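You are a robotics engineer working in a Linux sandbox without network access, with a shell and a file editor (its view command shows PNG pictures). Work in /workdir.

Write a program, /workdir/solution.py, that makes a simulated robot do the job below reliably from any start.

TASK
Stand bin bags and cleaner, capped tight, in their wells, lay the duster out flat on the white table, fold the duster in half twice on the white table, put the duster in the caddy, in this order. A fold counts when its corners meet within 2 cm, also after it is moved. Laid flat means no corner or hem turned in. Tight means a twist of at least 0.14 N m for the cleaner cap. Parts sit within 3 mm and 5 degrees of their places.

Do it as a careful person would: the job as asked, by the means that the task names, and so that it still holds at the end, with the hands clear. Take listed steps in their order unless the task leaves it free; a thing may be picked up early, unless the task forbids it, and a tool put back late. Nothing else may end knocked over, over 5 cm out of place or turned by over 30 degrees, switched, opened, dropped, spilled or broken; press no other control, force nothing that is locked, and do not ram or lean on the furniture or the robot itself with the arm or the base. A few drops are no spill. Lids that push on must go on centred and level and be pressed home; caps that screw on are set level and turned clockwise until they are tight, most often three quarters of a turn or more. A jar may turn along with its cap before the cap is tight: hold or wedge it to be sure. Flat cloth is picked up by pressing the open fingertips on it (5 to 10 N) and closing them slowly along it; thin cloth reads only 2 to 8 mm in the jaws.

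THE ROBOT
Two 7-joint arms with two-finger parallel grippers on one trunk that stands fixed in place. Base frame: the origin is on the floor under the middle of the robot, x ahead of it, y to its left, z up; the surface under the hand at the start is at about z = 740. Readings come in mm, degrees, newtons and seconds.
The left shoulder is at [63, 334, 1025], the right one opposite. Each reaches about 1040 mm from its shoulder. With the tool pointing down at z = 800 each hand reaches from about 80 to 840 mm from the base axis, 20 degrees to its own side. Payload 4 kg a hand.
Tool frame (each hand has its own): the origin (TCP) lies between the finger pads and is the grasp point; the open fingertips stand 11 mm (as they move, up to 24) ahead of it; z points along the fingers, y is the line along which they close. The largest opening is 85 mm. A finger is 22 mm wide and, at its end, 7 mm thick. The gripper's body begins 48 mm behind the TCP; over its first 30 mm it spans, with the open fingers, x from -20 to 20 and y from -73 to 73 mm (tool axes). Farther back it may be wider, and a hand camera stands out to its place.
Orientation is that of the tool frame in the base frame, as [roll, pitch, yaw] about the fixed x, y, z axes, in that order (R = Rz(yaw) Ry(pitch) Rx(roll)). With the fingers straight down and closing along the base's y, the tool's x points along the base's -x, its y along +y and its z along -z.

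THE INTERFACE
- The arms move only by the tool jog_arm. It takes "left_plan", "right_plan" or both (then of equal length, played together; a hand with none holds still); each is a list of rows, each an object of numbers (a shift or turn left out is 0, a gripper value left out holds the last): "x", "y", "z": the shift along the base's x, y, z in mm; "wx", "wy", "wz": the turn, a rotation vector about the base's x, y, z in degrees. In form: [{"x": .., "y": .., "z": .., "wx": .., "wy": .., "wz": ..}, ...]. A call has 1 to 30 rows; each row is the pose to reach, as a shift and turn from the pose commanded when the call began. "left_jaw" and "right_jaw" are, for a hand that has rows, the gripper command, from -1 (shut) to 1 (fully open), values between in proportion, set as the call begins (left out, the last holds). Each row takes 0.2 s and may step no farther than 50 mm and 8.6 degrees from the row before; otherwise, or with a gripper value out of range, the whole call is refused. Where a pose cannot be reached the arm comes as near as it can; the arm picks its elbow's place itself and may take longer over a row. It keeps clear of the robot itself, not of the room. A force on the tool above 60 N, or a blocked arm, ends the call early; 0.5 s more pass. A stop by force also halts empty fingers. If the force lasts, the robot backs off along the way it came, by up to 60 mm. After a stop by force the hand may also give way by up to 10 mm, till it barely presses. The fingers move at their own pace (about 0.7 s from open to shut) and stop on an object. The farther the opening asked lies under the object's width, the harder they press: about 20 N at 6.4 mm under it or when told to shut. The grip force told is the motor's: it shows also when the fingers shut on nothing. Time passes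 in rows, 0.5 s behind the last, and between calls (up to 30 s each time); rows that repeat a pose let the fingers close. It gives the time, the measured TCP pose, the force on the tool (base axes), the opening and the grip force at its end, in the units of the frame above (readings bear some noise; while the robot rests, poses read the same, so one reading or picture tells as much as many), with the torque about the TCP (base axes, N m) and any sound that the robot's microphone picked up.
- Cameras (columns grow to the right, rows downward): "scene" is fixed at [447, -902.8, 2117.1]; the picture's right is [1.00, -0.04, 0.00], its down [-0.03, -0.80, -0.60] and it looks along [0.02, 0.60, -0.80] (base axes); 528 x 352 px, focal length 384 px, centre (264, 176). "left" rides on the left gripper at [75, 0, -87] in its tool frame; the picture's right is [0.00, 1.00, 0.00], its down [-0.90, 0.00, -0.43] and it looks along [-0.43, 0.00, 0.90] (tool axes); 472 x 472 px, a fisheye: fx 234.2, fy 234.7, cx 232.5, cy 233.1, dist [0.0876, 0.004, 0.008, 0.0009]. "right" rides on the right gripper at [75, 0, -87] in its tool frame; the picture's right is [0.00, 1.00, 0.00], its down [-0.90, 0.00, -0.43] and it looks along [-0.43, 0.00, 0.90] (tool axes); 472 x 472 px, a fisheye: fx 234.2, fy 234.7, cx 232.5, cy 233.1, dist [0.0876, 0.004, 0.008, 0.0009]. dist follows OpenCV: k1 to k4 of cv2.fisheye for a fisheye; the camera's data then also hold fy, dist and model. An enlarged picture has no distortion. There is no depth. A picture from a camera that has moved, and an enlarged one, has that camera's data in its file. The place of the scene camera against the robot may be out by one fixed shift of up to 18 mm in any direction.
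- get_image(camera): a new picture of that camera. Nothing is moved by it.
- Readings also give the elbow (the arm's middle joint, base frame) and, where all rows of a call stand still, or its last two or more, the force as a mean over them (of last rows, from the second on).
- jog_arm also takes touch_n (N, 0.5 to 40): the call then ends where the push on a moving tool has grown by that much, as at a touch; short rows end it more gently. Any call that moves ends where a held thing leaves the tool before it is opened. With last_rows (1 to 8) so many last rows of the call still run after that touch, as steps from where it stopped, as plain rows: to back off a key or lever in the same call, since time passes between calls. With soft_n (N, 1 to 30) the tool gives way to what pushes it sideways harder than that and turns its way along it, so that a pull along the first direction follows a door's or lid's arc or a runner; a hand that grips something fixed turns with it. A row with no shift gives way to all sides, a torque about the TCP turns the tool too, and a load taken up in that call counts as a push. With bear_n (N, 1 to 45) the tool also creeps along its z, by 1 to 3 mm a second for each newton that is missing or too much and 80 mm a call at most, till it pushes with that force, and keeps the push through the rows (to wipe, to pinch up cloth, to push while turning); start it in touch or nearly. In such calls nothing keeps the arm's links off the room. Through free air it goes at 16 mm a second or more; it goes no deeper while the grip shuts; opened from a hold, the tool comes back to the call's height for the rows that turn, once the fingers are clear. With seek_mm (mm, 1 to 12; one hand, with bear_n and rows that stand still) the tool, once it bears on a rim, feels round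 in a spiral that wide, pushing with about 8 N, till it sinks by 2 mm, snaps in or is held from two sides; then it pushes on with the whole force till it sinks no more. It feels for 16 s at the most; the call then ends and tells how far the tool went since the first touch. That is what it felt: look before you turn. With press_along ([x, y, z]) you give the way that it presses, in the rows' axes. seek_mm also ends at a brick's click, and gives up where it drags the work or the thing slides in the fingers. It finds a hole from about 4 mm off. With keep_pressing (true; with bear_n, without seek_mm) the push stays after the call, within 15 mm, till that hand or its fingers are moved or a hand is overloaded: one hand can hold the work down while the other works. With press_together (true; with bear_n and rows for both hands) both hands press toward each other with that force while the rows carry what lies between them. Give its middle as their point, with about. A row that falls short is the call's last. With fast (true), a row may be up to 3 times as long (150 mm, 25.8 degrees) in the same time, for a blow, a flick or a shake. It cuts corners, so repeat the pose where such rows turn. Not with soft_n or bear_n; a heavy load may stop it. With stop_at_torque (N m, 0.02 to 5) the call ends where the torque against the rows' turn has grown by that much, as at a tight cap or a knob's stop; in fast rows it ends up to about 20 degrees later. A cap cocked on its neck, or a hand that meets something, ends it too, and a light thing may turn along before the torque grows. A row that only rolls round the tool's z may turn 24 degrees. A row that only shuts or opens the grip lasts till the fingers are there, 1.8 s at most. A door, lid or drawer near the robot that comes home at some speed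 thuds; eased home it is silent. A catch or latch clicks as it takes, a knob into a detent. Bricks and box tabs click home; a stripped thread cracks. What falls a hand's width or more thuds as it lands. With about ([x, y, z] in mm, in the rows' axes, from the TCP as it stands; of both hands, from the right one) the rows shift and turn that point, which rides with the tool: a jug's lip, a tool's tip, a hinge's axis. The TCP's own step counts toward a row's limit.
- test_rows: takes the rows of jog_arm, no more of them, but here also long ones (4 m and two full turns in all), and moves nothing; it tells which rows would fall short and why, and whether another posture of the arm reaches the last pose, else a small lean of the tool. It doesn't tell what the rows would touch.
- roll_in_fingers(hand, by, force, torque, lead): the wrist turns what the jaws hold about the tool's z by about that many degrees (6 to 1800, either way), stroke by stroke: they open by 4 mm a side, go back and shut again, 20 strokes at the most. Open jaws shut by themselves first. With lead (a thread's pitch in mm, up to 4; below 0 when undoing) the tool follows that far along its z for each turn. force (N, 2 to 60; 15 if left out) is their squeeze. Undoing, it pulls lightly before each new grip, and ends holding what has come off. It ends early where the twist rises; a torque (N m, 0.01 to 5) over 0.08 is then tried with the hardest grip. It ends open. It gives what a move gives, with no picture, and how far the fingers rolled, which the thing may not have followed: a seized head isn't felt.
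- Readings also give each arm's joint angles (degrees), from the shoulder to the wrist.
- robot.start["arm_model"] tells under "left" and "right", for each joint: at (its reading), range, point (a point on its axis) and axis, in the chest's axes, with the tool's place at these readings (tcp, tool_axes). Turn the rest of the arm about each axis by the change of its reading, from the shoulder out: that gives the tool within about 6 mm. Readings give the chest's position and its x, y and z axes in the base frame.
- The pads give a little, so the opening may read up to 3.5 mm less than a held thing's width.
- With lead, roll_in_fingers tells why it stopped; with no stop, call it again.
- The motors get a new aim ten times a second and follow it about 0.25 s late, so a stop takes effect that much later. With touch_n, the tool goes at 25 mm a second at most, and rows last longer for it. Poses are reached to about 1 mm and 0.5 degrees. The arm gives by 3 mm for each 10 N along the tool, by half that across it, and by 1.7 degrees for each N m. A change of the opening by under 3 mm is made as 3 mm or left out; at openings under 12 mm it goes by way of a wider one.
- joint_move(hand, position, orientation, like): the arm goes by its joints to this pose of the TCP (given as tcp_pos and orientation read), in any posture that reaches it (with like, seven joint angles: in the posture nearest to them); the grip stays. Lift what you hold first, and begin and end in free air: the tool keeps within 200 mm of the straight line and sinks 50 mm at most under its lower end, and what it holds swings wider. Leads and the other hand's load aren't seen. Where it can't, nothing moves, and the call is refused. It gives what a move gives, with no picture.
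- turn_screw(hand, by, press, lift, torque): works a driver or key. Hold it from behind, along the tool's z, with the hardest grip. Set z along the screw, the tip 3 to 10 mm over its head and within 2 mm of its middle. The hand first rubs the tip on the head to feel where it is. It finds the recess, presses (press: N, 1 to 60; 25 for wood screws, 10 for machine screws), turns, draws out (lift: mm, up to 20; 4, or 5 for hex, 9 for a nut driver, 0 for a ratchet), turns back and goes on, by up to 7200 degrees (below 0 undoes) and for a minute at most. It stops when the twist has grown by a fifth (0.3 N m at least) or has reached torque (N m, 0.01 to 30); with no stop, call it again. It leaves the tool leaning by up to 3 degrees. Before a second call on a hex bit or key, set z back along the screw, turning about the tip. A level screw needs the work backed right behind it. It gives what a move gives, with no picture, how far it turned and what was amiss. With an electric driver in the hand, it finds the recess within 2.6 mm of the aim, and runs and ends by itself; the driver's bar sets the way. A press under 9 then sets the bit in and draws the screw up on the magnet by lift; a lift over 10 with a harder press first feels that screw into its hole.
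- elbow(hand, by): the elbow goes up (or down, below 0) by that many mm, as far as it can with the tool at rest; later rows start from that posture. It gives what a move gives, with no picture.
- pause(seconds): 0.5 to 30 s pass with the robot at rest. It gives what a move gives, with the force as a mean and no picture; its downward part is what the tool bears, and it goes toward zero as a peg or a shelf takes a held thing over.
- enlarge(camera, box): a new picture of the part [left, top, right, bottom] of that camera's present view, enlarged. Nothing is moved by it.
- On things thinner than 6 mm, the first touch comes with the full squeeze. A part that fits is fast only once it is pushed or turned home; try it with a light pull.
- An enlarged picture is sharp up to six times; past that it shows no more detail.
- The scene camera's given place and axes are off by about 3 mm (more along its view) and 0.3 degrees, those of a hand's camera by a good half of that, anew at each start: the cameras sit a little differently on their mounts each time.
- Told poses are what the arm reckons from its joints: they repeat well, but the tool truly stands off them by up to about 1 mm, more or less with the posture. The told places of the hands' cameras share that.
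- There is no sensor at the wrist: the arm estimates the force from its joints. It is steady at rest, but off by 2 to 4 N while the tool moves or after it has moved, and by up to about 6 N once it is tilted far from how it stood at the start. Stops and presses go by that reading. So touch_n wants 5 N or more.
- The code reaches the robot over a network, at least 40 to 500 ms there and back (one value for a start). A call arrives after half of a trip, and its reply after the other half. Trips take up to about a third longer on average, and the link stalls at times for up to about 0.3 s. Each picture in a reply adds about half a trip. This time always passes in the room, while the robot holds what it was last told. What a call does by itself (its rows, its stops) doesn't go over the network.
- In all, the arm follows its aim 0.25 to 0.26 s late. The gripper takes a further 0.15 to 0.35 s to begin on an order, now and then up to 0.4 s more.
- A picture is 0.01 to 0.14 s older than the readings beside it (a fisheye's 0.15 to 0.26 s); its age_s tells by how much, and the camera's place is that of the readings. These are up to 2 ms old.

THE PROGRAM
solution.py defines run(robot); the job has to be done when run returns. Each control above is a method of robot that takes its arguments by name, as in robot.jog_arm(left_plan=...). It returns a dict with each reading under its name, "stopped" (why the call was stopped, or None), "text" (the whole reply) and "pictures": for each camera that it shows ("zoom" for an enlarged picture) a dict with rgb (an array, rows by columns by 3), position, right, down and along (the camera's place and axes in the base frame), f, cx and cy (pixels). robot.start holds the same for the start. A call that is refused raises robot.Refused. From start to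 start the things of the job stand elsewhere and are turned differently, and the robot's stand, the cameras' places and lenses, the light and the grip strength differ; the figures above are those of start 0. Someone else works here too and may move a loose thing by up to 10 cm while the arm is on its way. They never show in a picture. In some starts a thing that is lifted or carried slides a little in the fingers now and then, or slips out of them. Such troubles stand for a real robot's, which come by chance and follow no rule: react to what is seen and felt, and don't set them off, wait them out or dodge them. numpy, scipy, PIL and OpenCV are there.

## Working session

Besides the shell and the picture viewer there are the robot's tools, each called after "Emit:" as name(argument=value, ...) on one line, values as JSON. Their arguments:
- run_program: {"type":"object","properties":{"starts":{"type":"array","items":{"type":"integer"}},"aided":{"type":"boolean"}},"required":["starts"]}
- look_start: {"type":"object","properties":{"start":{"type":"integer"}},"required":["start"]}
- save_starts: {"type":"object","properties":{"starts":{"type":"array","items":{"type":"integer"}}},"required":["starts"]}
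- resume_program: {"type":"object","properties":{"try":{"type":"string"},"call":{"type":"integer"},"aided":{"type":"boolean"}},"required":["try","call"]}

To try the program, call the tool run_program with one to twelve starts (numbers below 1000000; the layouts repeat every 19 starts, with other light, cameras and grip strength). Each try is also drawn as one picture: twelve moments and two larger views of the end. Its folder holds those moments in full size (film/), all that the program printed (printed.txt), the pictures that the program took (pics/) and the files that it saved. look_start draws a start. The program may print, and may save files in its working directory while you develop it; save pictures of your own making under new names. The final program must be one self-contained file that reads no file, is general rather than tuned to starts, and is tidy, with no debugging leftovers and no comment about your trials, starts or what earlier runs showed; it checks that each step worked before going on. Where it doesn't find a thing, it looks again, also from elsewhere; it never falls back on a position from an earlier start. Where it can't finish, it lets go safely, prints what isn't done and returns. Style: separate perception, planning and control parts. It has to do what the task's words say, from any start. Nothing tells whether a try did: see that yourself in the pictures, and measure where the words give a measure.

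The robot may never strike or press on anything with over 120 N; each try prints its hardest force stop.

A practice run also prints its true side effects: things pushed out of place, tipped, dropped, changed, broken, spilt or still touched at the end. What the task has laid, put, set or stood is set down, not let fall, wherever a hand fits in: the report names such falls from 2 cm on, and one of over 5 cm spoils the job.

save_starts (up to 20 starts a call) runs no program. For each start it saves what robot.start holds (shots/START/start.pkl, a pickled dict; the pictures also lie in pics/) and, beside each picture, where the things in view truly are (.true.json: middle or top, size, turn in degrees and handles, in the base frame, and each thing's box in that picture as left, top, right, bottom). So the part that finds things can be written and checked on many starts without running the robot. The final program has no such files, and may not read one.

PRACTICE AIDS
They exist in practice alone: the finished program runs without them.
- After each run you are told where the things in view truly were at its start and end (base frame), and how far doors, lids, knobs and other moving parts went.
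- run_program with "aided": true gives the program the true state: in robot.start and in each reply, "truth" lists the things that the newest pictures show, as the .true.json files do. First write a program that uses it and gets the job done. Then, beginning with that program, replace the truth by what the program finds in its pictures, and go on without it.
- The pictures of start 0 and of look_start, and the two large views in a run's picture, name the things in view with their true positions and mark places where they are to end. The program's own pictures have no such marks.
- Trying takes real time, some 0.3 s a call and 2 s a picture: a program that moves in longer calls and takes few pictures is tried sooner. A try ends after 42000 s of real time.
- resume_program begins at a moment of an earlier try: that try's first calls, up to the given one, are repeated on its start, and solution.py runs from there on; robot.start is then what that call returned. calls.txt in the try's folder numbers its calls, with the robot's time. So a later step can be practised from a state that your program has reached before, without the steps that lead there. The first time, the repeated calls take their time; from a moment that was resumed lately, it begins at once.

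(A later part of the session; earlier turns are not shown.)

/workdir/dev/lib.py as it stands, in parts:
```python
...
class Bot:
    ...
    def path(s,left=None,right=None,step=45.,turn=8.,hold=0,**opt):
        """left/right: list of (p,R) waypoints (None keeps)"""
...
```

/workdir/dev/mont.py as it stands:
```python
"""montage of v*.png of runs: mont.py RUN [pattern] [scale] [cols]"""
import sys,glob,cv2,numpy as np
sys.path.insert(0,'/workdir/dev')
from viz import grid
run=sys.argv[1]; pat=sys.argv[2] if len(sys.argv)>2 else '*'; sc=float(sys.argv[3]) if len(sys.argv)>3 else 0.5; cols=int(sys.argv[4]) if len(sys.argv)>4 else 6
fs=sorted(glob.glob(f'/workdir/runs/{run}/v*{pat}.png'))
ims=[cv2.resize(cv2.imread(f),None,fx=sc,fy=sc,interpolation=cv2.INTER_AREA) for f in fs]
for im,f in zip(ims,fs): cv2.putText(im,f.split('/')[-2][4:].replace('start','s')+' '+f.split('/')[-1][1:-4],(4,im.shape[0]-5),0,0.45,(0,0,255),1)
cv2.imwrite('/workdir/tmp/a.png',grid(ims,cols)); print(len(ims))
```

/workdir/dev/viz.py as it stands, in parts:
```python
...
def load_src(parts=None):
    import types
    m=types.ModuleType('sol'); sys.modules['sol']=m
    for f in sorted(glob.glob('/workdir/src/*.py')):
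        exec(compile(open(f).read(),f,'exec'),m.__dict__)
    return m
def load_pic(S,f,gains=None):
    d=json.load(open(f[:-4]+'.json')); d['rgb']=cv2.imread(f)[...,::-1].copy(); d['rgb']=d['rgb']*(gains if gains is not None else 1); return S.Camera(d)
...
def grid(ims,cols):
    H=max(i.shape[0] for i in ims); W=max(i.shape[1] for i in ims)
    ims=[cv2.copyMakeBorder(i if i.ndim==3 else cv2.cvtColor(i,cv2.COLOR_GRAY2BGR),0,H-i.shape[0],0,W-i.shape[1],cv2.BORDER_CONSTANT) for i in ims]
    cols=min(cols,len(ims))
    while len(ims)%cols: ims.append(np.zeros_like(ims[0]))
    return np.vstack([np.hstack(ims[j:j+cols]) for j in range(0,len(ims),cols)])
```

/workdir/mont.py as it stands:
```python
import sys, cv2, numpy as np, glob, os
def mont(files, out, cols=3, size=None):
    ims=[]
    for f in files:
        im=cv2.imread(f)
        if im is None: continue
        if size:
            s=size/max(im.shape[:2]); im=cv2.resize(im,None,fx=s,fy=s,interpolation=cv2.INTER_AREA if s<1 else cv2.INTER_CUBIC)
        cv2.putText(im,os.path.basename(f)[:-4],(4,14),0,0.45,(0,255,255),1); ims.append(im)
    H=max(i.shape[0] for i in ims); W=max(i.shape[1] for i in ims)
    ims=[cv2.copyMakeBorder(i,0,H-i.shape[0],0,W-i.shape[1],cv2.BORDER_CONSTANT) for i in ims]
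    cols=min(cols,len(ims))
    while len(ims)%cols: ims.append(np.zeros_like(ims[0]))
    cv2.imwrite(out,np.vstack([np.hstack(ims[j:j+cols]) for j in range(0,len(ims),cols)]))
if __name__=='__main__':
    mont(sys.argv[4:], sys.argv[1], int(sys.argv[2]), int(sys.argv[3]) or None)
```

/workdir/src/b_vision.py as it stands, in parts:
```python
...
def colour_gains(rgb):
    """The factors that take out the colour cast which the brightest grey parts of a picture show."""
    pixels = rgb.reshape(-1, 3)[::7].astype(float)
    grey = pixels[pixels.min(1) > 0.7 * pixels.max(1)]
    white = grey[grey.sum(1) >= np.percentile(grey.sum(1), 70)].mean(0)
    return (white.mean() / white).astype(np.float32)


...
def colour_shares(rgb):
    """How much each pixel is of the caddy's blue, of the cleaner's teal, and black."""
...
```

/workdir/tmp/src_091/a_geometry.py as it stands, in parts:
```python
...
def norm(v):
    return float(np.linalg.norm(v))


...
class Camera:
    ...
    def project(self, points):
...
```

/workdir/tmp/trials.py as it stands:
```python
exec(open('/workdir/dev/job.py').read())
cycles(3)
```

```bash
cd /workdir; cat src/f_cloth_planning.py src/c_cloth_vision.py
```

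```text
# ----------------------------------------------------------------------
# Pinches on the duster
# ----------------------------------------------------------------------

@dataclass(frozen=True)
class Stack:
    """How so many layers are pinched.

    The inner finger presses on them `bite` in from their edge.  The outer one, lower by `drop`,
    sweeps the edge in till it stands between the pads as a ridge about `ridge` wide.
    """
    layers: int
    bite: float
    drop: float
    ridge: float

    @property
    def opening(self):
        return self.bite + 8

    @property
    def top(self):
        return TABLE_Z + 2 + 4 * self.layers


SINGLE, DOUBLE, HEAP = Stack(1, 44, 0, 6), Stack(2, 54, 4, 10), Stack(6, 44, 0, 10)
CORNER_INSET = 22.0


@dataclass(frozen=True)
class Pinch:
    """A hand's pinch with its inner finger on `pin`; `inward` points from the outer finger to it."""
    hand: str
    pin: np.ndarray
    inward: np.ndarray
    yaw: float
    stack: Stack = SINGLE
    tilt: float = 0.0
    centred: bool = False

    @staticmethod
    def on_edge(hand, edge, inward, yaw=None, stack=SINGLE):
        yaw = yaw_closing_along(hand, edge, inward) if yaw is None else yaw
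        return Pinch(hand, edge + inward * stack.bite, inward, yaw, stack)

    def pose(self, opening, z):
        """The pose at that opening, with the inner fingertip on the pin at the height z."""
        lean = math.asin(min(self.stack.drop / (opening + 7), 0.38))
        to_middle = np.append(self.inward * math.cos(lean), math.sin(lean)) * -opening / 2 * (not self.centred)
        return Pose(at_height(self.pin, z) + to_middle, self.yaw,
                    self.inward * math.degrees(lean) + left_of(self.inward) * self.tilt).backed(tips_ahead(opening))

    @property
    def start(self):
        return self.pose(self.stack.opening, self.stack.top)

    def possible(self, table, caddy, most_strain=6):
        return (table.holds(self.pin - self.inward * self.stack.bite, 6)
                and abs(self.yaw - easy_yaw(self.hand, self.pin)) < 160
                and clearance(self.start, self.stack.opening, {}, caddy) > 4
                and strain(self.hand, self.start) <= most_strain)


def flat_middle(table, caddy):
    """Where the duster is laid out: beside the caddy and as near as both hands work well."""
    return vec(max(table.low[0] + 20, 310), caddy.middle[1] + CADDY_SIZE[1] / 2 + 50) + DUSTER_SIDE / 2


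def hem_point(run, distance):
    """The point so far along a line that has the cloth on its left, and the way into the cloth."""
    index = round(distance / RUN_STEP)
    inward = left_of(unit(run[min(index + 7, len(run) - 1)] - run[max(index - 7, 0)]))
    return run[index] + inward * 2, inward


def run_length(run):
    return (len(run) - 1) * RUN_STEP


@dataclass
class Spread:
    """Two pinches on one hem, `span` apart along it; the cloth is to trail toward `side` * x."""
    pinches: dict
    span: float
    side: int

    @property
    def chord(self):
        return self.pinches["left"].pin - self.pinches["right"].pin

    @property
    def turn(self):
        return wrap(90 - heading(self.chord))

    def end_yaw(self, hand):
        pinch = self.pinches[hand]
        return pinch.yaw + self.turn + wrap(heading(vec(self.side, 0)) - heading(pinch.inward) - self.turn)

    def spare_room(self, middle):
        """The gap between the hands where they are nearest; none if a wrist would come to its end."""
        room = min(norm(self.chord), self.span)
        for hand, way in zip(HANDS, (1, -1)):
            if abs(self.end_yaw(hand) - easy_yaw(hand, middle + vec(-100, way * 100))) > 160:
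                return 0.0
            room -= 55 if direction(self.end_yaw(hand) + 180)[1] * way > 0 else 100
        return room

    def ways(self, middle):
        """Lift the duster till it hangs from the taut hem, then lay it down, drawing it along."""
        bite = SINGLE.bite
        end = middle + vec(self.side * (bite - DUSTER_SIDE / 2), (DUSTER_SIDE - 2 * CORNER_INSET - self.span) / 4)
        start = (self.pinches["left"].pin + self.pinches["right"].pin) / 2
        hung = end + vec(self.side * (DUSTER_SIDE + 38), 0)
        ways = {}
        for hand, way in zip(HANDS, (1, -1)):
            yaw, end_yaw = self.pinches[hand].yaw, self.end_yaw(hand)
            ways[hand] = []
            for share, height in ((0, 70), (0.2, 170), (0.4, 240), (0.6, 290), (0.8, 330), (1, 330)):
                width = norm(self.chord) + (self.span - 3 - norm(self.chord)) * share
                aside = direction(heading(self.chord) + self.turn * share) * way * width / 2
                tips = at_height(start + (hung - start) * share + aside, TABLE_Z + height)
                ways[hand].append(tips_pose(hand, tips, yaw + (end_yaw - yaw) * share))
            for to_go, height in ((DUSTER_SIDE + 38, 286), (DUSTER_SIDE - 50, 248), (76, 36), (0, 10)):
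                tips = at_height(end + vec(self.side * to_go, 0) + aside, TABLE_Z + height)
                ways[hand].append(tips_pose(hand, tips, end_yaw))
        return ways


def plan_spread(runs, table, caddy, chance, least_turn):
    """The widest two-handed hold on a hem that has to turn by `least_turn`; None if none is wide enough."""
    middle = flat_middle(table, caddy)
    best, best_worth = None, 0.0
    for run in runs:
        luck = chance.uniform(0, 25)
        for insets in product(CORNER_INSET + 2 + vec(0, 25, 50, 80), repeat=2):
            span = run_length(run) - sum(insets)
            if span < 125 or span > DUSTER_SIDE - 30 or span + luck < best_worth:
                continue
            ends = [hem_point(run, insets[0]), hem_point(run, run_length(run) - insets[1])]
            for side, *flips in product((1, -1), (0, 180, -180), (0, 180, -180)):
                spread = Spread({hand: Pinch.on_edge(hand, *end, yaw_closing_along(hand, *end) + flip)
                                 for hand, end, flip in zip(HANDS, ends[::side], flips)}, span, side)
                room = spread.spare_room(middle)
                worth = span + luck - abs(spread.turn) / 6 - max(60 - room, 0) / 4
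                if (worth > best_worth and room > 15 and least_turn <= abs(spread.turn) < 95
                        and all(pinch.possible(table, caddy) for pinch in spread.pinches.values())):
                    best, best_worth = spread, worth
    return best


def plan_trail(view, table, caddy, chance):
    """A left-handed pinch, at a corner if there is one, and the yaw at which the cloth trails from it."""
    options = []
    for run in view.hem_runs():
        length = run_length(run)
        for tip, distance, aslant in ((run[0], CORNER_INSET, 45), (run[-1], length - CORNER_INSET, -45)):
            edge, inward = hem_point(run, distance)
            at_corner = view.corners_near(tip, direction(heading(inward) - aslant), 10)
            options.append((min(length, 120) + 100 * bool(at_corner), edge, inward, aslant, SINGLE))
    outline = view.outline()
    for distance in np.arange(20, run_length(outline) - 20, 40):
        edge, inward = hem_point(outline, distance)
        options.append((norm(edge - outline.mean(0)) / 4, edge, inward, 0, DOUBLE))
    for _, edge, inward, aslant, stack in sorted(options, key=lambda option: chance.uniform(0, 70) - option[0]):
        turn = wrap(-90 + aslant - heading(inward))
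        pinch = Pinch.on_edge("left", edge, inward, yaw_closing_along("left", edge, inward, turn), stack)
        if pinch.possible(table, caddy, most_strain=15):
            return pinch, turn
    return None


def trail_way(pinch, turn, middle):
    """Lift the duster till it hangs free, then lay it down, drawing it away from the caddy."""
    x = middle[0] - 20
    stops = [(x, middle[1] + 60, 330), (x, middle[1] - 110, 420), (x, middle[1] + 140, 90), (x, middle[1] + 230, 10)]
    return ([tips_pose("left", at_height(pinch.pin, TABLE_Z + 110), pinch.yaw)]
            + [tips_pose("left", vec(x, y, TABLE_Z + height), pinch.yaw + turn) for x, y, height in stops])


def tray_pinch(view, caddy):
    """A right-handed pinch on the duster where it lies in the tray; None if it does not lie there."""
    places = view.place(np.argwhere(view.morph(view.mask, cv2.MORPH_ERODE, 36)))
    distances = np.linalg.norm(places - caddy.place(0, 62), axis=1)
    if not len(places) or distances.min() > 58:
        return None
    across = -left_of(caddy.to_tray)
    return Pinch("right", places[distances.argmin()], across, heading(across) + 270, HEAP, centred=True)


def fetch_way(pinch, middle):
    """Lift the duster out of the tray till it hangs free, and lay it on the table."""
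    stops = [(pinch.pin, 340), (middle + vec(-60, -30), 340), (middle + vec(-60, -30), 200), (middle, 25)]
    return [tips_pose("right", at_height(place, TABLE_Z + height), pinch.yaw) for place, height in stops]


# ----------------------------------------------------------------------
# Ways of the two folds and into the tray
# ----------------------------------------------------------------------

RIDGE = Stack(1, 36, 0, 6)
DRAPE_LEAN = 50.0
END_OVERHANG, PACK_OVERHANG = 27.0, 30.0
END_SKEW = 28.0
SPRING_BACK = 4.0
PULLED_DIAGONALS = (422.0, 444.0)


def smoothing_strokes(corners):
    """Pairs of strokes, {hand: (place, shift)}, that pull the flat duster taut along each diagonal.

    The second pair pulls a little more.  That shifts the upper half to the right in the first fold,
    and so gives the lower half some of the length that it needs to go round it in the second one.
    """
    pairs = []
    for left, right, length in zip((2, 3), (0, 1), PULLED_DIAGONALS):
        diagonal = corners[left] - corners[right]
        out, pull = unit(diagonal), np.clip(length - norm(diagonal), 6, 40) / 2
        pairs.append({"left": (corners[left] - out * 36, out * pull), "right": (corners[right] + out * 36, -out * pull)})
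    return pairs


def ridge_pinches(corners):
    """Pinches on both ends of the flat duster's middle line."""
    ends = {"left": (corners[2] + corners[3]) / 2, "right": (corners[0] + corners[1]) / 2}
    left = unit(ends["left"] - ends["right"])
    return {hand: Pinch(hand, ends[hand] - side * left * 12, -left_of(left), heading(left) + 90 + 90 * side,
                        RIDGE, centred=True)
            for hand, side in zip(HANDS, (1, -1))}


def strip_edge(table, caddy):
    """Where the middle of the open edge, the far one, is to lie after the first fold."""
    return vec(max(table.low[0] + 175, 560), flat_middle(table, caddy)[1] + 40)


def ridge_ways(pinches, edge):
    """Lift the middle line till both halves hang together, then lay them down with their ends at `edge`."""
    start = (pinches["left"].pin + pinches["right"].pin) / 2
    chord = pinches["left"].pin - pinches["right"].pin
    turn = wrap(90 - heading(chord))
    ways = {}
    for (hand, pinch), side in zip(pinches.items(), (1, -1)):
        lifted = pinch.pin + (edge - start) * vec(0, 0.4)
        ways[hand] = [tips_pose(hand, at_height(lifted, TABLE_Z + 160), pinch.yaw)]
        for along, height, lean in ((54, 150, 1), (54, 128, 1), (4, 105, 1), (-46, 75, 0.8), (-86, 40, 0.6),
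                                    (-116, 12, 0.5), (-126, 10, 0)):
            tips = at_height(edge + vec(along, side * norm(chord) / 2), TABLE_Z + height)
            ways[hand].append(tips_pose(hand, tips, pinch.yaw + turn, (lean * DRAPE_LEAN, 0)))
    return ways


def end_pose(tips, left, pitch):
    """The left hand holding the strip's end flat; at a pitch over 0 its fingers point to the right."""
    yaw = heading(left) + 90
    swing = turn_matrix(np.append(left_of(left), 0) * pitch) @ turn_matrix(np.append(left, 0) * -END_SKEW)
    return Pose.from_axes(tips, swing @ Pose(tips, yaw).axes, yaw).backed(tips_ahead(0))


def flip_way(strip, length, table, inset):
    """From a grip on the strip's overhanging left end, an arch that turns this end over onto the right one."""
    corner = strip.corner(1, 1)
    start = vec((corner - strip.ahead * inset)[0], table.high[1] + 6, TABLE_Z + 5)
    depth, bite = np.array([strip.ahead, strip.left]) @ (corner - start[:2])
    short_of_end = bite + (length - EVEN_STRIP) / 2 - SPRING_BACK
    goal = at_height(strip.corner(1, -1) - strip.ahead * depth + strip.left * short_of_end, TABLE_Z + 29)
    way = []
    for share in np.linspace(0, 1, 13):
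        gone = (share + 1 - math.cos(math.pi * share)) / 3
        tips = start + (goal - start) * gone + vec(0, 0, 95 * math.sin(math.pi * share))
        way.append(end_pose(tips, strip.left, 58 - 118 * ramp(share, 0, 0.85)))
    return way


def overhang_place(table):
    """Where the folded duster's open corner stands out over the table's near edge, for the left hand."""
    return vec(table.low[0] - PACK_OVERHANG, min(table.high[1] - 25, 515))


CLAMP_HEADING = -75.0


def clamp_pose(tips, lean, turn=0.0, roll=0.0):
    """The left hand, reaching in from the left with one finger over the other till it is rolled."""
    way = CLAMP_HEADING + turn
    return Pose(tips, way + 270 + roll, direction(way) * lean).backed(tips_ahead(0))


def tray_way(clamped, caddy):
    """Lift the duster by its corners till it hangs, take it over the tray and lay it down, drawing it along."""
    way = [clamp_pose(at_height(clamped + vec(x, y), TABLE_Z + height), lean, roll=roll)
           for x, y, height, lean, roll in ((3, 0, 30, 66, 8), (22, -8, 80, 60, 27), (50, -25, 130, 54, 44),
                                            (80, -45, 225, 48, 55))]
    turn = heading(caddy.to_tray) - 100
    ahead, left = direction(turn), direction(turn + 90)
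    end = caddy.tray - ahead * 60 + left * 22
    return way + [clamp_pose(at_height(end + ahead * x + left * y, TABLE_Z + height), lean, turn, roll)
                  for x, y, height, lean, roll in ((115, -48, 225, 48, 55), (115, -48, 170, 48, 55),
                                                   (98, -38, 138, 48, 50), (68, -22, 106, 48, 41),
                                                   (38, -10, 78, 53, 27), (12, -2, 52, 55, 11), (0, 0, 38, 55, 0))]


# ----------------------------------------------------------------------
# The duster
# ----------------------------------------------------------------------

DUSTER_SIDE = 292.0
EVEN_STRIP = DUSTER_SIDE + 3
LOST_IN_FOLD = 5.5
RUN_STEP = 2.0
FAR_RIGHT, NEAR_LEFT = (1, -1), (-1, 1)


@dataclass
class Corner:
    """A corner of the duster: its tip, the headings of its two hems and how clearly it shows."""
    tip: np.ndarray
    hems: tuple
    score: float

    @property
    def inward(self):
        return unit(direction(self.hems[0]) + direction(self.hems[1]))


class Folded:
    """The folded duster, taken as a rectangle whose sides run about ahead and about to the left."""

    def __init__(self, view):
        self.view, self.outline = view, view.outline()
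        self.skew = wrap(cv2.minAreaRect(self.outline.astype(np.float32))[2], 90)
        self.ahead, self.left = direction(self.skew), direction(self.skew + 90)
        self.size = vec(np.ptp(self.outline @ self.ahead), np.ptp(self.outline @ self.left))
        self.middle = np.mean([self.corner(*signs) for signs in product((1, -1), repeat=2)], axis=0)
        self.length = (self.corner(1, 1) - self.corner(1, -1)) @ self.left

    def corner(self, far, left):
        """Where the far (1) or near (-1) side and the left (1) or right (-1) side meet."""
        x, y = self.outline @ self.ahead * far, self.outline @ self.left * left
        behind, within = x.max() - x, y.max() - y
        across = x[(behind < 40) & (within > 15) & (within < 60)]
        along = y[(within < 40) & (behind > 15) & (behind < 70)]
        return (self.ahead * far * np.median(np.append(across, x.max()))
                + self.left * left * np.median(np.append(along, y.max())))

    def tips(self, far, left):
        """The tips of the layers that show at that corner, the uppermost one first."""
        return self.view.corner_tips(self.corner(far, left), self.ahead * far + self.left * left)

    def gap_of_pairs(self):
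        """After the first fold: how far the two corners at an end of the far side lie apart."""
        across = max(np.ptp(self.tips(1, left) @ self.ahead) for left in (1, -1))
        return math.hypot(self.length - EVEN_STRIP, across)

    def gap_of_four(self, far, left):
        """After the second fold: how far the four corners stacked there lie apart.

        The lowest one is hidden.  It ends the same hem as the uppermost one, so that hem's length tells its place.
        """
        tips, fold, out = self.tips(far, left), self.corner(far, -left), self.left * left
        uppermost = (tips[0] - fold) @ out
        lowest = DUSTER_SIDE - LOST_IN_FOLD - uppermost
        open_side = self.outline[(tips[0] - self.outline) @ self.ahead * far < 28]
        return math.hypot(((open_side - fold) @ out).max() - min(uppermost, lowest), np.ptp(tips @ self.ahead))


class ClothView(TopView):
    """The duster's green, its dark hem and its outline in a top view."""

    def __init__(self, cameras, centre, half, z, step):
        super().__init__(cameras, centre, half, z, step)
        red, green, blue = np.moveaxis(self.blur(self.rgb, 0.7), -1, 0)
        tint = (green - np.maximum(red, blue)) / (green + 8)
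        self.green = (tint > 0.13) & (red > blue - 0.12 * green) & self.seen
        self.green = self.morph(self.green, cv2.MORPH_OPEN, 3)
        around = self.morph(green, cv2.MORPH_CLOSE, 9)
        darkness = (around - green) / (around + 4)
        greyness = np.clip((0.42 - tint) / 0.2, 0, 1)
        near_green = self.morph(self.green, cv2.MORPH_DILATE, 13)
        self.hem = np.clip((darkness - 0.12) / 0.25, 0, 1) * greyness * near_green * self.seen
        self.mask = largest_patch(self.morph(self.green | (self.hem > 0.5), cv2.MORPH_CLOSE, 5))

    @property
    def area(self):
        return self.mask.sum() * self.step ** 2

    def outline(self):
        return resampled(self.outline_of(self.mask), RUN_STEP)

    @cached_property
    def corners(self):
        """The places where two hems end in a right angle round green cloth, the clearest first."""
        seeds = self.place(np.argwhere((self.hem > 0.4) & self.morph(self.mask, cv2.MORPH_DILATE, 7)))
        if not len(seeds):
            return []
        headings = np.arange(0, 360, 6)
        spokes = np.array([direction(a) for a in headings])

        def along(image, radii):
            return self.sample(image, seeds[:, None, None] + spokes[None, :, None] * radii[:, None])

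        hem = self.blur(self.morph(self.hem, cv2.MORPH_DILATE, 2), 0.6)
        stretches = along(hem, np.linspace(3, 19, 9)).reshape(len(seeds), -1, 3, 3).mean(-1)
        arm = 0.5 * (stretches.min(-1) + stretches.mean(-1))
        onward = np.roll(along(hem, np.linspace(6, 14, 4)).mean(-1), len(headings) // 2, axis=1)
        fill = along(self.green & (self.hem < 0.3), np.linspace(8, 16, 3)).mean(-1)
        best = np.full(len(seeds), -1.0)
        best_hems = np.zeros((len(seeds), 2))
        for gap in range(10, 21):
            inside = np.mean([np.roll(fill, -k, axis=1) for k in range(4, gap - 3)], axis=0)
            score = (np.minimum(arm, np.roll(arm, -gap, axis=1)) * inside
                     - 0.5 * np.maximum(onward, np.roll(onward, -gap, axis=1))
                     - 0.25 * ((gap - 15) / 5) ** 2)
            first = score.argmax(1)
            better = score.max(1) > best
            best[better] = score.max(1)[better]
            best_hems[better] = np.stack([headings[first], headings[first] + 6 * gap], 1)[better]
        found = []
        for i in np.argsort(-best):
            if best[i] < 0.5:
                break
            if all(norm(seeds[i] - other.tip[:2]) > 6 for other in found):
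                found.append(Corner(at_height(seeds[i], self.z), tuple(best_hems[i]), float(best[i])))
        return found

    def corners_near(self, place, inward, reach):
        """The tips of the clear corners within `reach` of the place that open toward `inward`."""
        return [corner.tip[:2] for corner in self.corners
                if norm(corner.tip[:2] - place[:2]) < reach and corner.inward @ unit(inward) > 0.8]

    def flat_corners(self, least_area=0.96):
        """The four corners, anticlockwise from the near right one, if the duster lies flat; else None."""
        outline = self.outline()
        if self.area < least_area * DUSTER_SIDE ** 2 or sum(map(len, self.hem_runs())) < 0.94 * len(outline):
            return None
        turn = wrap(cv2.minAreaRect(outline.astype(np.float32))[2], 90)
        corners = []
        for inward in (direction(turn + angle) for angle in (45, 135, -135, -45)):
            corners += self.corners_near(outline[np.argmin(outline @ inward)], inward, 10)[:1]
        sides = np.linalg.norm(np.roll(corners, 1, axis=0) - corners, axis=-1)
        return np.array(corners) if len(corners) == 4 and np.abs(sides - DUSTER_SIDE).max() < 14 else None

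    def corner_tips(self, near, outward):
        """Of the corners stacked near there: the uppermost one's tip, and the tips that stand out most."""
        faces = self.morph(self.green & (self.hem < 0.3) & self.mask, cv2.MORPH_OPEN, 2.5)
        tips = []
        for region, turn in ((largest_patch(faces), 0), (faces, -28), (faces, 0), (faces, 28)):
            places = self.place(np.argwhere(region))
            nearness = np.maximum(np.linalg.norm(places - near, axis=1) - 55, 0)
            reach = places @ direction(heading(outward) + turn) - 2 * nearness
            tips.append(places[reach > reach.max() - 0.7].mean(0) + unit(outward) * 4)
        return np.array(tips)

    def hem_runs(self):
        """The stretches of hem that lie on the outline without a kink, each with the cloth on its left."""
        outline = self.outline()
        if len(outline) < 60:
            return []
        outline = ndimage.gaussian_filter1d(outline, 1.5, axis=0, mode="wrap")
        ahead, behind = np.roll(outline, -6, axis=0) - outline, outline - np.roll(outline, 6, axis=0)
        bend = np.abs(np.arctan2(cross2(behind.T, ahead.T), (behind * ahead).sum(1)))
        kink = (bend > math.radians(38)) & (bend == ndimage.maximum_filter1d(bend, 9, mode="wrap"))
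        dark = self.sample(self.morph(self.hem, cv2.MORPH_DILATE, 7), outline)
        hem = ndimage.median_filter(dark, 7, mode="wrap") > 0.4
        breaks = np.flatnonzero(kink | ~hem)
        if not len(breaks):
            return []
        twice = np.vstack([outline, outline])
        ends = np.append(breaks[1:], breaks[0] + len(outline))
        return sorted((twice[start:end + 1] for start, end in zip(breaks, ends) if end - start > 15),
                      key=len, reverse=True)


def resampled(loop, step):
    """The closed line, anticlockwise, with its points `step` apart."""
    if len(loop) < 3:
        return loop
    if cv2.contourArea(loop.astype(np.float32), oriented=True) < 0:
        loop = loop[::-1]
    loop = ndimage.gaussian_filter1d(loop, 1.5, axis=0, mode="wrap")
    loop = np.vstack([loop, loop[:1]])
    lengths = np.append(0, np.cumsum(np.linalg.norm(np.diff(loop, axis=0), axis=1)))
    return np.column_stack([np.interp(np.arange(0, lengths[-1], step), lengths, part) for part in loop.T])
```

```bash
cd /workdir; cat runs/092_start1212/printed.txt | tail -20; ls runs/092_start1212; ls runs/092_start1212/pics | head -120 | tr '\n' ' '; tail -80 runs/092_start1212/calls.txt | cut -c1-150; cat dev/viz.py
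```

```text
calls.txt
film
film.png
log.txt
pics
printed.txt
solution.py
000_left.json 000_left.png 000_right.json 000_right.png 000_scene.json 000_scene.png 006_left.json 006_left.png 010_right.json 010_right.png 011_zoom.json 011_zoom.png 014_zoom.json 014_zoom.png 017_zoom.json 017_zoom.png 019_zoom.json 019_zoom.png 022_zoom.json 022_zoom.png 023_zoom.json 023_zoom.png 025_zoom.json 025_zoom.png 026_zoom.json 026_zoom.png 029_zoom.json 029_zoom.png 030_zoom.json 030_zoom.png 032_zoom.json 032_zoom.png 033_zoom.json 033_zoom.png 036_zoom.json 036_zoom.png 038_zoom.json 038_zoom.png 041_zoom.json 041_zoom.png 043_zoom.json 043_zoom.png 058_zoom.json 058_zoom.png 059_zoom.json 059_zoom.png 061_zoom.json 061_zoom.png 062_zoom.json 062_zoom.png 065_zoom.json 065_zoom.png 066_zoom.json 066_zoom.png 068_zoom.json 068_zoom.png 069_zoom.json 069_zoom.png 072_zoom.json 072_zoom.png 073_zoom.json 073_zoom.png 075_zoom.json 075_zoom.png 076_zoom.json 076_zoom.png 079_zoom.json 079_zoom.png 080_zoom.json 080_zoom.png 082_zoom.json 082_zoom.png 083_zoom.json 083_zoom.png 086_zoom.json 086_zoom.png 088_zoom.json 088_zoom.png 089_zoom.json 089_zoom.png 092_zoom.json 092_zoom.png 093_zoom.json 093_zoom.png 095_zoom.json 095_zoom.png 096_zoom.json 096_zoom.png 098_zoom.json 098_zoom.png 099_zoom.json 099_zoom.png 5 20.2 s jog_arm
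6 22.7 s jog_arm
7 23.0 s get_image
8 23.3 s enlarge
9 27.4 s jog_arm
10 27.6 s enlarge
11 33.9 s jog_arm
12 34.1 s enlarge
13 36.1 s jog_arm
14 36.3 s enlarge
15 40.2 s jog_arm
16 40.4 s enlarge
17 40.7 s enlarge
18 42.9 s jog_arm
19 43.1 s enlarge
20 43.4 s enlarge
21 45.6 s jog_arm
22 45.8 s enlarge
23 46.1 s enlarge
24 48.3 s jog_arm
25 48.5 s enlarge
26 48.8 s enlarge
27 52.1 s jog_arm
28 52.3 s enlarge
29 55.4 s jog_arm
30 55.5 s enlarge
31 59.9 s jog_arm
32 60.1 s enlarge
33 63.0 s jog_arm
34 63.1 s enlarge
35 65.2 s jog_arm
36 66.1 s jog_arm
37 67.0 s jog_arm
38 67.9 s jog_arm
39 70.9 s jog_arm
40 72.8 s jog_arm
41 77.3 s jog_arm
42 79.0 s jog_arm
43 80.1 s jog_arm
44 84.8 s jog_arm
45 85.0 s enlarge
46 85.3 s enlarge
47 87.5 s jog_arm
48 87.7 s enlarge
49 88.0 s enlarge
50 90.2 s jog_arm
51 90.4 s enlarge
52 90.7 s enlarge
53 92.9 s jog_arm
54 93.1 s enlarge
55 93.4 s enlarge
56 99.8 s jog_arm
57 100.0 s enlarge
58 100.3 s enlarge
59 102.7 s jog_arm
60 102.9 s enlarge
61 103.2 s enlarge
62 105.6 s jog_arm
63 105.8 s enlarge
64 106.1 s enlarge
65 108.3 s jog_arm
66 108.5 s enlarge
67 108.8 s enlarge
68 117.1 s jog_arm
69 117.3 s enlarge
70 120.8 s jog_arm
71 121.0 s enlarge
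72 121.2 s enlarge
73 123.7 s jog_arm
74 123.8 s enlarge
75 124.2 s enlarge
76 126.4 s jog_arm
77 126.5 s enlarge
78 126.9 s enlarge
79 129.3 s jog_arm
80 129.4 s enlarge
81 129.8 s enlarge
82 136.0 s jog_arm
83 136.9 s jog_arm
84 141.3 s joint_move
import json, glob, os, sys, cv2, numpy as np
def load_src(parts=None):
    import types
    m=types.ModuleType('sol'); sys.modules['sol']=m
    for f in sorted(glob.glob('/workdir/src/*.py')):
        exec(compile(open(f).read(),f,'exec'),m.__dict__)
    return m
def load_pic(S,f,gains=None):
    d=json.load(open(f[:-4]+'.json')); d['rgb']=cv2.imread(f)[...,::-1].copy(); d['rgb']=d['rgb']*(gains if gains is not None else 1); return S.Camera(d)
def draw(v,corners=(),truth=(),gain=1.4,scale=1):
    im=np.clip(v.rgb[...,::-1]*gain,0,255).astype(np.uint8).copy()
    if scale!=1: im=cv2.resize(im,None,fx=scale,fy=scale,interpolation=cv2.INTER_CUBIC)
    px=lambda p: tuple(int(round(a)) for a in (v.cell(np.array(p)[:2])[::-1]+0.5)*scale-0.5)
    for i,t in enumerate(truth):
        t=v.camera.slide(np.array(t,float),v.z); cv2.circle(im,px(t),7,(255,255,0),1); cv2.putText(im,str(i),px(t+[-6,6,0]),0,0.4,(255,255,0),1)
    for c in corners:
        for h in c.hems: cv2.line(im,px(c.tip),px(c.tip[:2]+18*np.array([np.cos(np.radians(h)),np.sin(np.radians(h))])),(0,0,255),1)
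        cv2.putText(im,f'{c.score:.2f}',px(c.tip[:2]+[14,4]),0,0.4,(0,255,255),1)
    return im
def grid(ims,cols):
    H=max(i.shape[0] for i in ims); W=max(i.shape[1] for i in ims)
    ims=[cv2.copyMakeBorder(i if i.ndim==3 else cv2.cvtColor(i,cv2.COLOR_GRAY2BGR),0,H-i.shape[0],0,W-i.shape[1],cv2.BORDER_CONSTANT) for i in ims]
    cols=min(cols,len(ims))
    while len(ims)%cols: ims.append(np.zeros_like(ims[0]))
    return np.vstack([np.hstack(ims[j:j+cols]) for j in range(0,len(ims),cols)])
```

```bash
cd /workdir; cat runs/092_start1212/log.txt | cut -c1-250 | tail -20; cd runs/092_start1212/pics; python3 /workdir/mont.py /workdir/tmp/m.png 4 380 058_zoom.png 059_zoom.png 061_zoom.png 062_zoom.png 065_zoom.png 066_zoom.png 079_zoom.png 080_zoom.png 082_zoom.png 083_zoom.png 086_zoom.png 092_zoom.png; cat /workdir/dev/exp6.py
```

```text
    c43 t=80.1 jog_arm  |r n=2 p=[615.8,-306.6,960.4] f=[-0.3,-0.3,-1.0] tz=0.0 o=33.9 g=0.0 j=[9,37,13,70,-8,74,-87] # [[525,452,751],[625,305,745],[634,338,803],[678,548,743]] open=0.32 top=803
    c44 t=84.8 jog_arm right_jaw=1.0 |r n=15 p=[495.1,-479.3,972.3] f=[-2.1,2.1,0.3] tz=0.14 o=85.1 g=0.1 j=[-23,24,-6,90,2,66,17] # [[525,452,751],[625,305,745],[634,338,803],[678,548,743]] open=0.32 top=803
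    c47 t=87.5 jog_arm right_jaw=1.0 |r n=7 p=[495.0,-310.2,973.5] f=[-0.5,-0.1,-1.4] tz=0.23 o=85.1 g=0.1 j=[-4,22,-9,94,4,65,-6] # [[525,452,751],[625,305,745],[634,338,803],[678,548,743]] open=0.32 top=803
    c50 t=90.2 jog_arm right_jaw=1.0 |r n=7 p=[494.8,-139.9,972.7] f=[-0.3,0.7,-2.4] tz=0.25 o=85.1 g=0.0 j=[16,27,-11,86,6,68,-28] # [[525,452,751],[625,305,745],[634,338,803],[678,548,743]] open=0.32 top=803
    c53 t=92.9 jog_arm right_jaw=1.0 |r n=7 p=[494.9,29.9,972.4] f=[-1.0,0.6,-0.5] tz=0.16 o=85.1 g=0.0 j=[33,39,-12,65,8,77,-45] # [[525,452,751],[625,305,745],[634,338,803],[678,548,743]] open=0.32 top=803
    c56 t=99.8 jog_arm right_jaw=1.0 |r n=7 p=[637.2,77.0,966.4] f=[-1.2,0.1,-0.4] tz=0.11 o=85.1 g=0.0 j=[33,60,-10,23,9,92,-37] # [[525,452,751],[625,305,745],[634,338,803],[678,548,743]] open=0.32 top=803
    c59 t=102.7 jog_arm right_jaw=1.0 |r n=8 p=[654.5,-109.6,973.4] f=[-0.9,0.6,-0.4] tz=0.05 o=85.1 g=0.1 j=[17,50,-10,43,8,87,-24] # [[525,452,751],[625,305,745],[634,338,803],[678,548,743]] open=0.32 top=803
    c62 t=105.6 jog_arm right_jaw=1.0 |r n=8 p=[655.2,-310.2,972.7] f=[-0.3,-0.3,-0.3] tz=0.1 o=85.1 g=0.2 j=[-4,43,-12,57,8,80,-7] # [[525,452,751],[625,305,745],[634,338,803],[678,548,743]] open=0.32 top=803
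    c65 t=108.3 jog_arm right_jaw=1.0 |r n=7 p=[654.9,-480.3,973.2] f=[-1.2,-0.7,-0.8] tz=-0.02 o=85.1 g=0.0 j=[-18,46,-11,50,8,84,10] # [[525,452,751],[625,305,745],[634,338,803],[678,548,743]] open=0.32 top=803
    c68 t=117.1 jog_arm right_jaw=1.0 |r n=12 p=[631.2,-103.4,931.4] f=[-0.7,-0.7,-1.6] tz=-0.05 o=85.1 g=0.2 j=[17,48,-11,56,9,77,-26] # [[525,452,751],[625,305,745],[634,338,803],[678,548,743]] open=0.32 top=803
    c70 t=120.8 jog_arm right_jaw=1.0 |r n=12 p=[415.1,-400.4,972.8] f=[0.1,0.7,-0.6] tz=0.16 o=85.1 g=0.1 j=[-18,12,-9,107,2,61,9] # [[525,452,751],[625,305,745],[634,338,803],[678,548,743]] open=0.32 top=803
    c73 t=123.7 jog_arm right_jaw=1.0 |r n=8 p=[414.4,-219.6,972.9] f=[-1.8,0.1,-0.7] tz=0.07 o=85.1 g=0.0 j=[2,14,-19,105,5,61,-23] # [[525,452,751],[625,305,745],[634,338,803],[678,548,743]] open=0.32 top=803
    c76 t=126.4 jog_arm right_jaw=1.0 |r n=7 p=[415.7,-40.1,972.8] f=[-0.3,0.6,-1.2] tz=0.26 o=85.1 g=0.0 j=[25,26,-21,89,10,67,-48] # [[525,452,751],[625,305,745],[634,338,803],[678,548,743]] open=0.32 top=803
    c79 t=129.3 jog_arm right_jaw=1.0 |r n=8 p=[415.0,159.7,973.4] f=[-1.3,0.8,-0.2] tz=0.03 o=85.1 g=0.0 j=[46,46,-20,53,14,83,-62] # [[525,452,751],[625,305,745],[634,338,803],[678,548,743]] open=0.32 top=803
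[81 t=129 r=117] Trouble: the bin bag roll was not found on the table.
    c82 t=136.0 jog_arm  |r n=1 p=[414.9,159.8,959.2] f=[-1.0,-0.2,0.9] tz=-0.04 o=85.1 g=0.2 j=[46,46,-20,55,14,81,-62] # [[525,452,751],[625,305,745],[634,338,803],[678,548,743]] open=0.32 top=803
[82 t=136 r=120] Stopped, since the bin bag roll was not found on the table. Not done: stand the bin bags in their well; cap the cleaner tight; stand the cleaner in its well; lay the duster out, fold it twice and put it in the caddy; see that bin bag
    c83 t=136.9 jog_arm right_jaw=1.0 |r n=1 p=[414.9,160.1,960.8] f=[-1.1,0.2,0.1] tz=0.01 o=85.1 g=0.1 j=[46,46,-20,55,14,81,-62] # [[525,452,751],[625,305,745],[634,338,803],[678,548,743]] open=0.32 top=803
    c84 t=141.3 joint_move hand=right |r n=0 p=[429.5,-400.3,1049.5] f=[-0.2,0.7,-0.1] tz=0.14 o=85.1 g=0.1 j=[-19,10,-9,95,2,75,9] # [[525,452,751],[625,305,745],[634,338,803],[678,548,743]] open=0.32 top=803
[84 t=141 r=123] END (0,0,z11) (100,-147,z5) (109,-114,z63) (153,96,z3) spread 249 top 63 c1 [525. 452.]
from devrig import *
S=load_src(); globals().update({k:v for k,v in S.__dict__.items() if not k.startswith('__')})
TRIALS=open('/workdir/tmp/trials.py').read()
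def camd(c):
    return dict(rgb=np.clip(c.rgb,0,255).astype(np.uint8),position=c.position,right=c.axes[0],down=c.axes[1],along=c.axes[2],f=c.focal[0],fy=c.focal[1],cx=c.centre[0],cy=c.centre[1],dist=c.dist,model='fisheye' if c.dist is not None else 'pin')
def order(C):
    m=C[:,:2].mean(0); a=[wrap(heading(c[:2]-m)) for c in C]
    return [int(np.argmin([abs(wrap(x-t)) for x in a])) for t in (135,-135,-45,45)]  # near-left, near-right, far-right, far-left
def run(robot):
    spy=Spy(robot); S.print=spy.say
    def truth():
        d=spy.thing('duster'); return np.array(d['own_corners']) if d else np.zeros((4,3))
    def spread(C): return round(max(norm(a[:2]-b[:2]) for a in C for b in C))
    init=S.ClothView.__init__
    def spied(self,cameras,centre,half,z,step):
        init(self,cameras,centre,half,z,step); self.args=(cameras,centre,half,z,step)
    S.ClothView.__init__=spied
    def save(name,v,corners=True):
        c,*r=v.args; spy.keep(name,([camd(x) for x in c],*r))
        im=draw(v,v.corners if corners else (),truth() if spy.thing('duster') else (),gain=1.2); cv2.putText(im,f'{spy.no} c{spy.n} {name}',(4,14),0,0.5,(0,255,255),1); spy.show(name,im)
    def trace(cls,name,show=None):
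        f=getattr(cls,name)
        def g(self,*a,**k):
            try: r=f(self,*a,**k)
            except S.Trouble as e:
                spy.say(name,'RAISED',e); raise
            spy.say(name,show(a,r) if show else spy.duster()); return r
        setattr(cls,name,g)
    try:
        exec(TRIALS,{**globals(),**locals()})
    except Exception: spy.say(traceback.format_exc())
```

View /workdir/tmp/m.png

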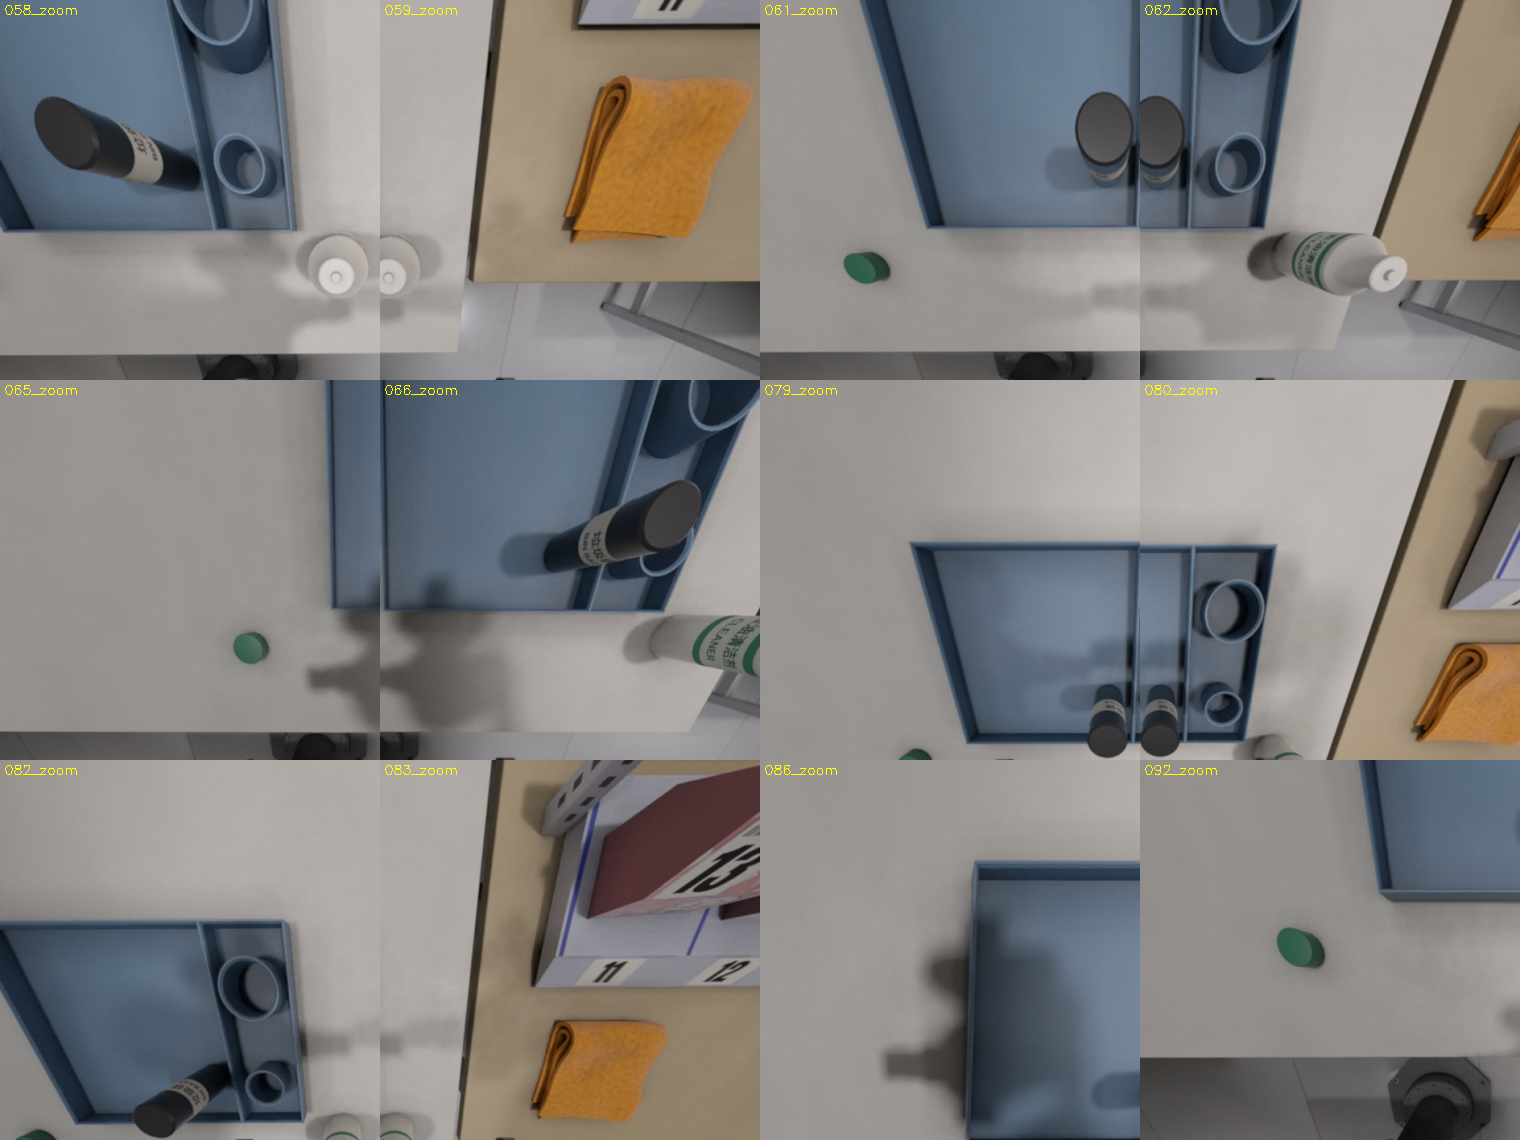

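```bash
cd /workdir; cat > tmp/t1.py <<'E'
import sys; sys.path.insert(0,'dev')
from viz import *
S=load_src()
d='runs/092_start1212/pics/'
g=S.colour_gains(cv2.imread(d+'010_right.png')[...,::-1])
ims=[]
for n in ('058','066','079','082'):
    c=load_pic(S,d+n+'_zoom.png',g)
    sh=S.colour_shares(c.rgb)
    print(n,c.rgb.shape,'p85',np.percentile(c.rgb[...,1],85))
    foot=np.array([617,-307,744.])
    fr=c.position-foot; fr[2]=0; fr/=np.linalg.norm(fr)
    for h in (8,30,53,66,84,97,113):
        u,v=c.project(foot+[0,0,h]+fr*18).round().astype(int)
        if 0<=v<c.rgb.shape[0] and 0<=u<c.rgb.shape[1]: print('  ',h,c.rgb[v-2:v+3,u-2:u+3].reshape(-1,3).mean(0).round(),sh['black'][v,u].round(2))
    ims+= [cv2.resize(c.rgb[...,::-1].clip(0,255).astype(np.uint8),(380,380)),cv2.resize((np.dstack([sh['blue'],sh['teal'],sh['black']])*255).astype(np.uint8),(380,380)), cv2.resize(cv2.applyColorMap((c.rgb[...,1]/np.percentile(c.rgb[...,1],85)*400).clip(0,255).astype(np.uint8),cv2.COLORMAP_JET),(380,380))]
cv2.imwrite('tmp/m.png',grid(ims,3))
E
python3 tmp/t1.py
```

```text
058 (472, 472, 3) p85 171.12486
   8 [32. 42. 53.] 0.0
   30 [13. 18. 24.] 0.0
   53 [19. 23. 29.] 0.0
   66 [99. 99. 99.] 0.0
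   84 [137. 135. 132.] 0.0
   97 [34. 37. 41.] 0.47
   113 [32. 34. 40.] 0.8
066 (472, 472, 3) p85 164.11975
   8 [31. 41. 52.] 0.0
   30 [16. 23. 31.] 0.0
   53 [17. 24. 32.] 0.0
   66 [70. 73. 76.] 0.23
   84 [76. 78. 79.] 0.13
   97 [31. 34. 37.] 0.56
   113 [21. 24. 29.] 0.02
079 (472, 472, 3) p85 166.1212
   8 [35. 47. 60.] 0.0
   30 [34. 46. 59.] 0.0
   53 [54. 61. 70.] 0.02
   66 [94. 96. 98.] 0.17
   84 [84. 85. 87.] 0.0
   97 [30. 37. 46.] 0.0
   113 [30. 36. 44.] 0.0
082 (472, 472, 3) p85 171.12486
   8 [2. 4. 6.] 0.24
   30 [ 6.  9. 12.] 0.0
   53 [12. 15. 20.] 0.0
   66 [88. 88. 89.] 0.28
   84 [83. 82. 82.] 0.22
   97 [22. 24. 29.] 0.56
   113 [25. 27. 31.] 0.85
```

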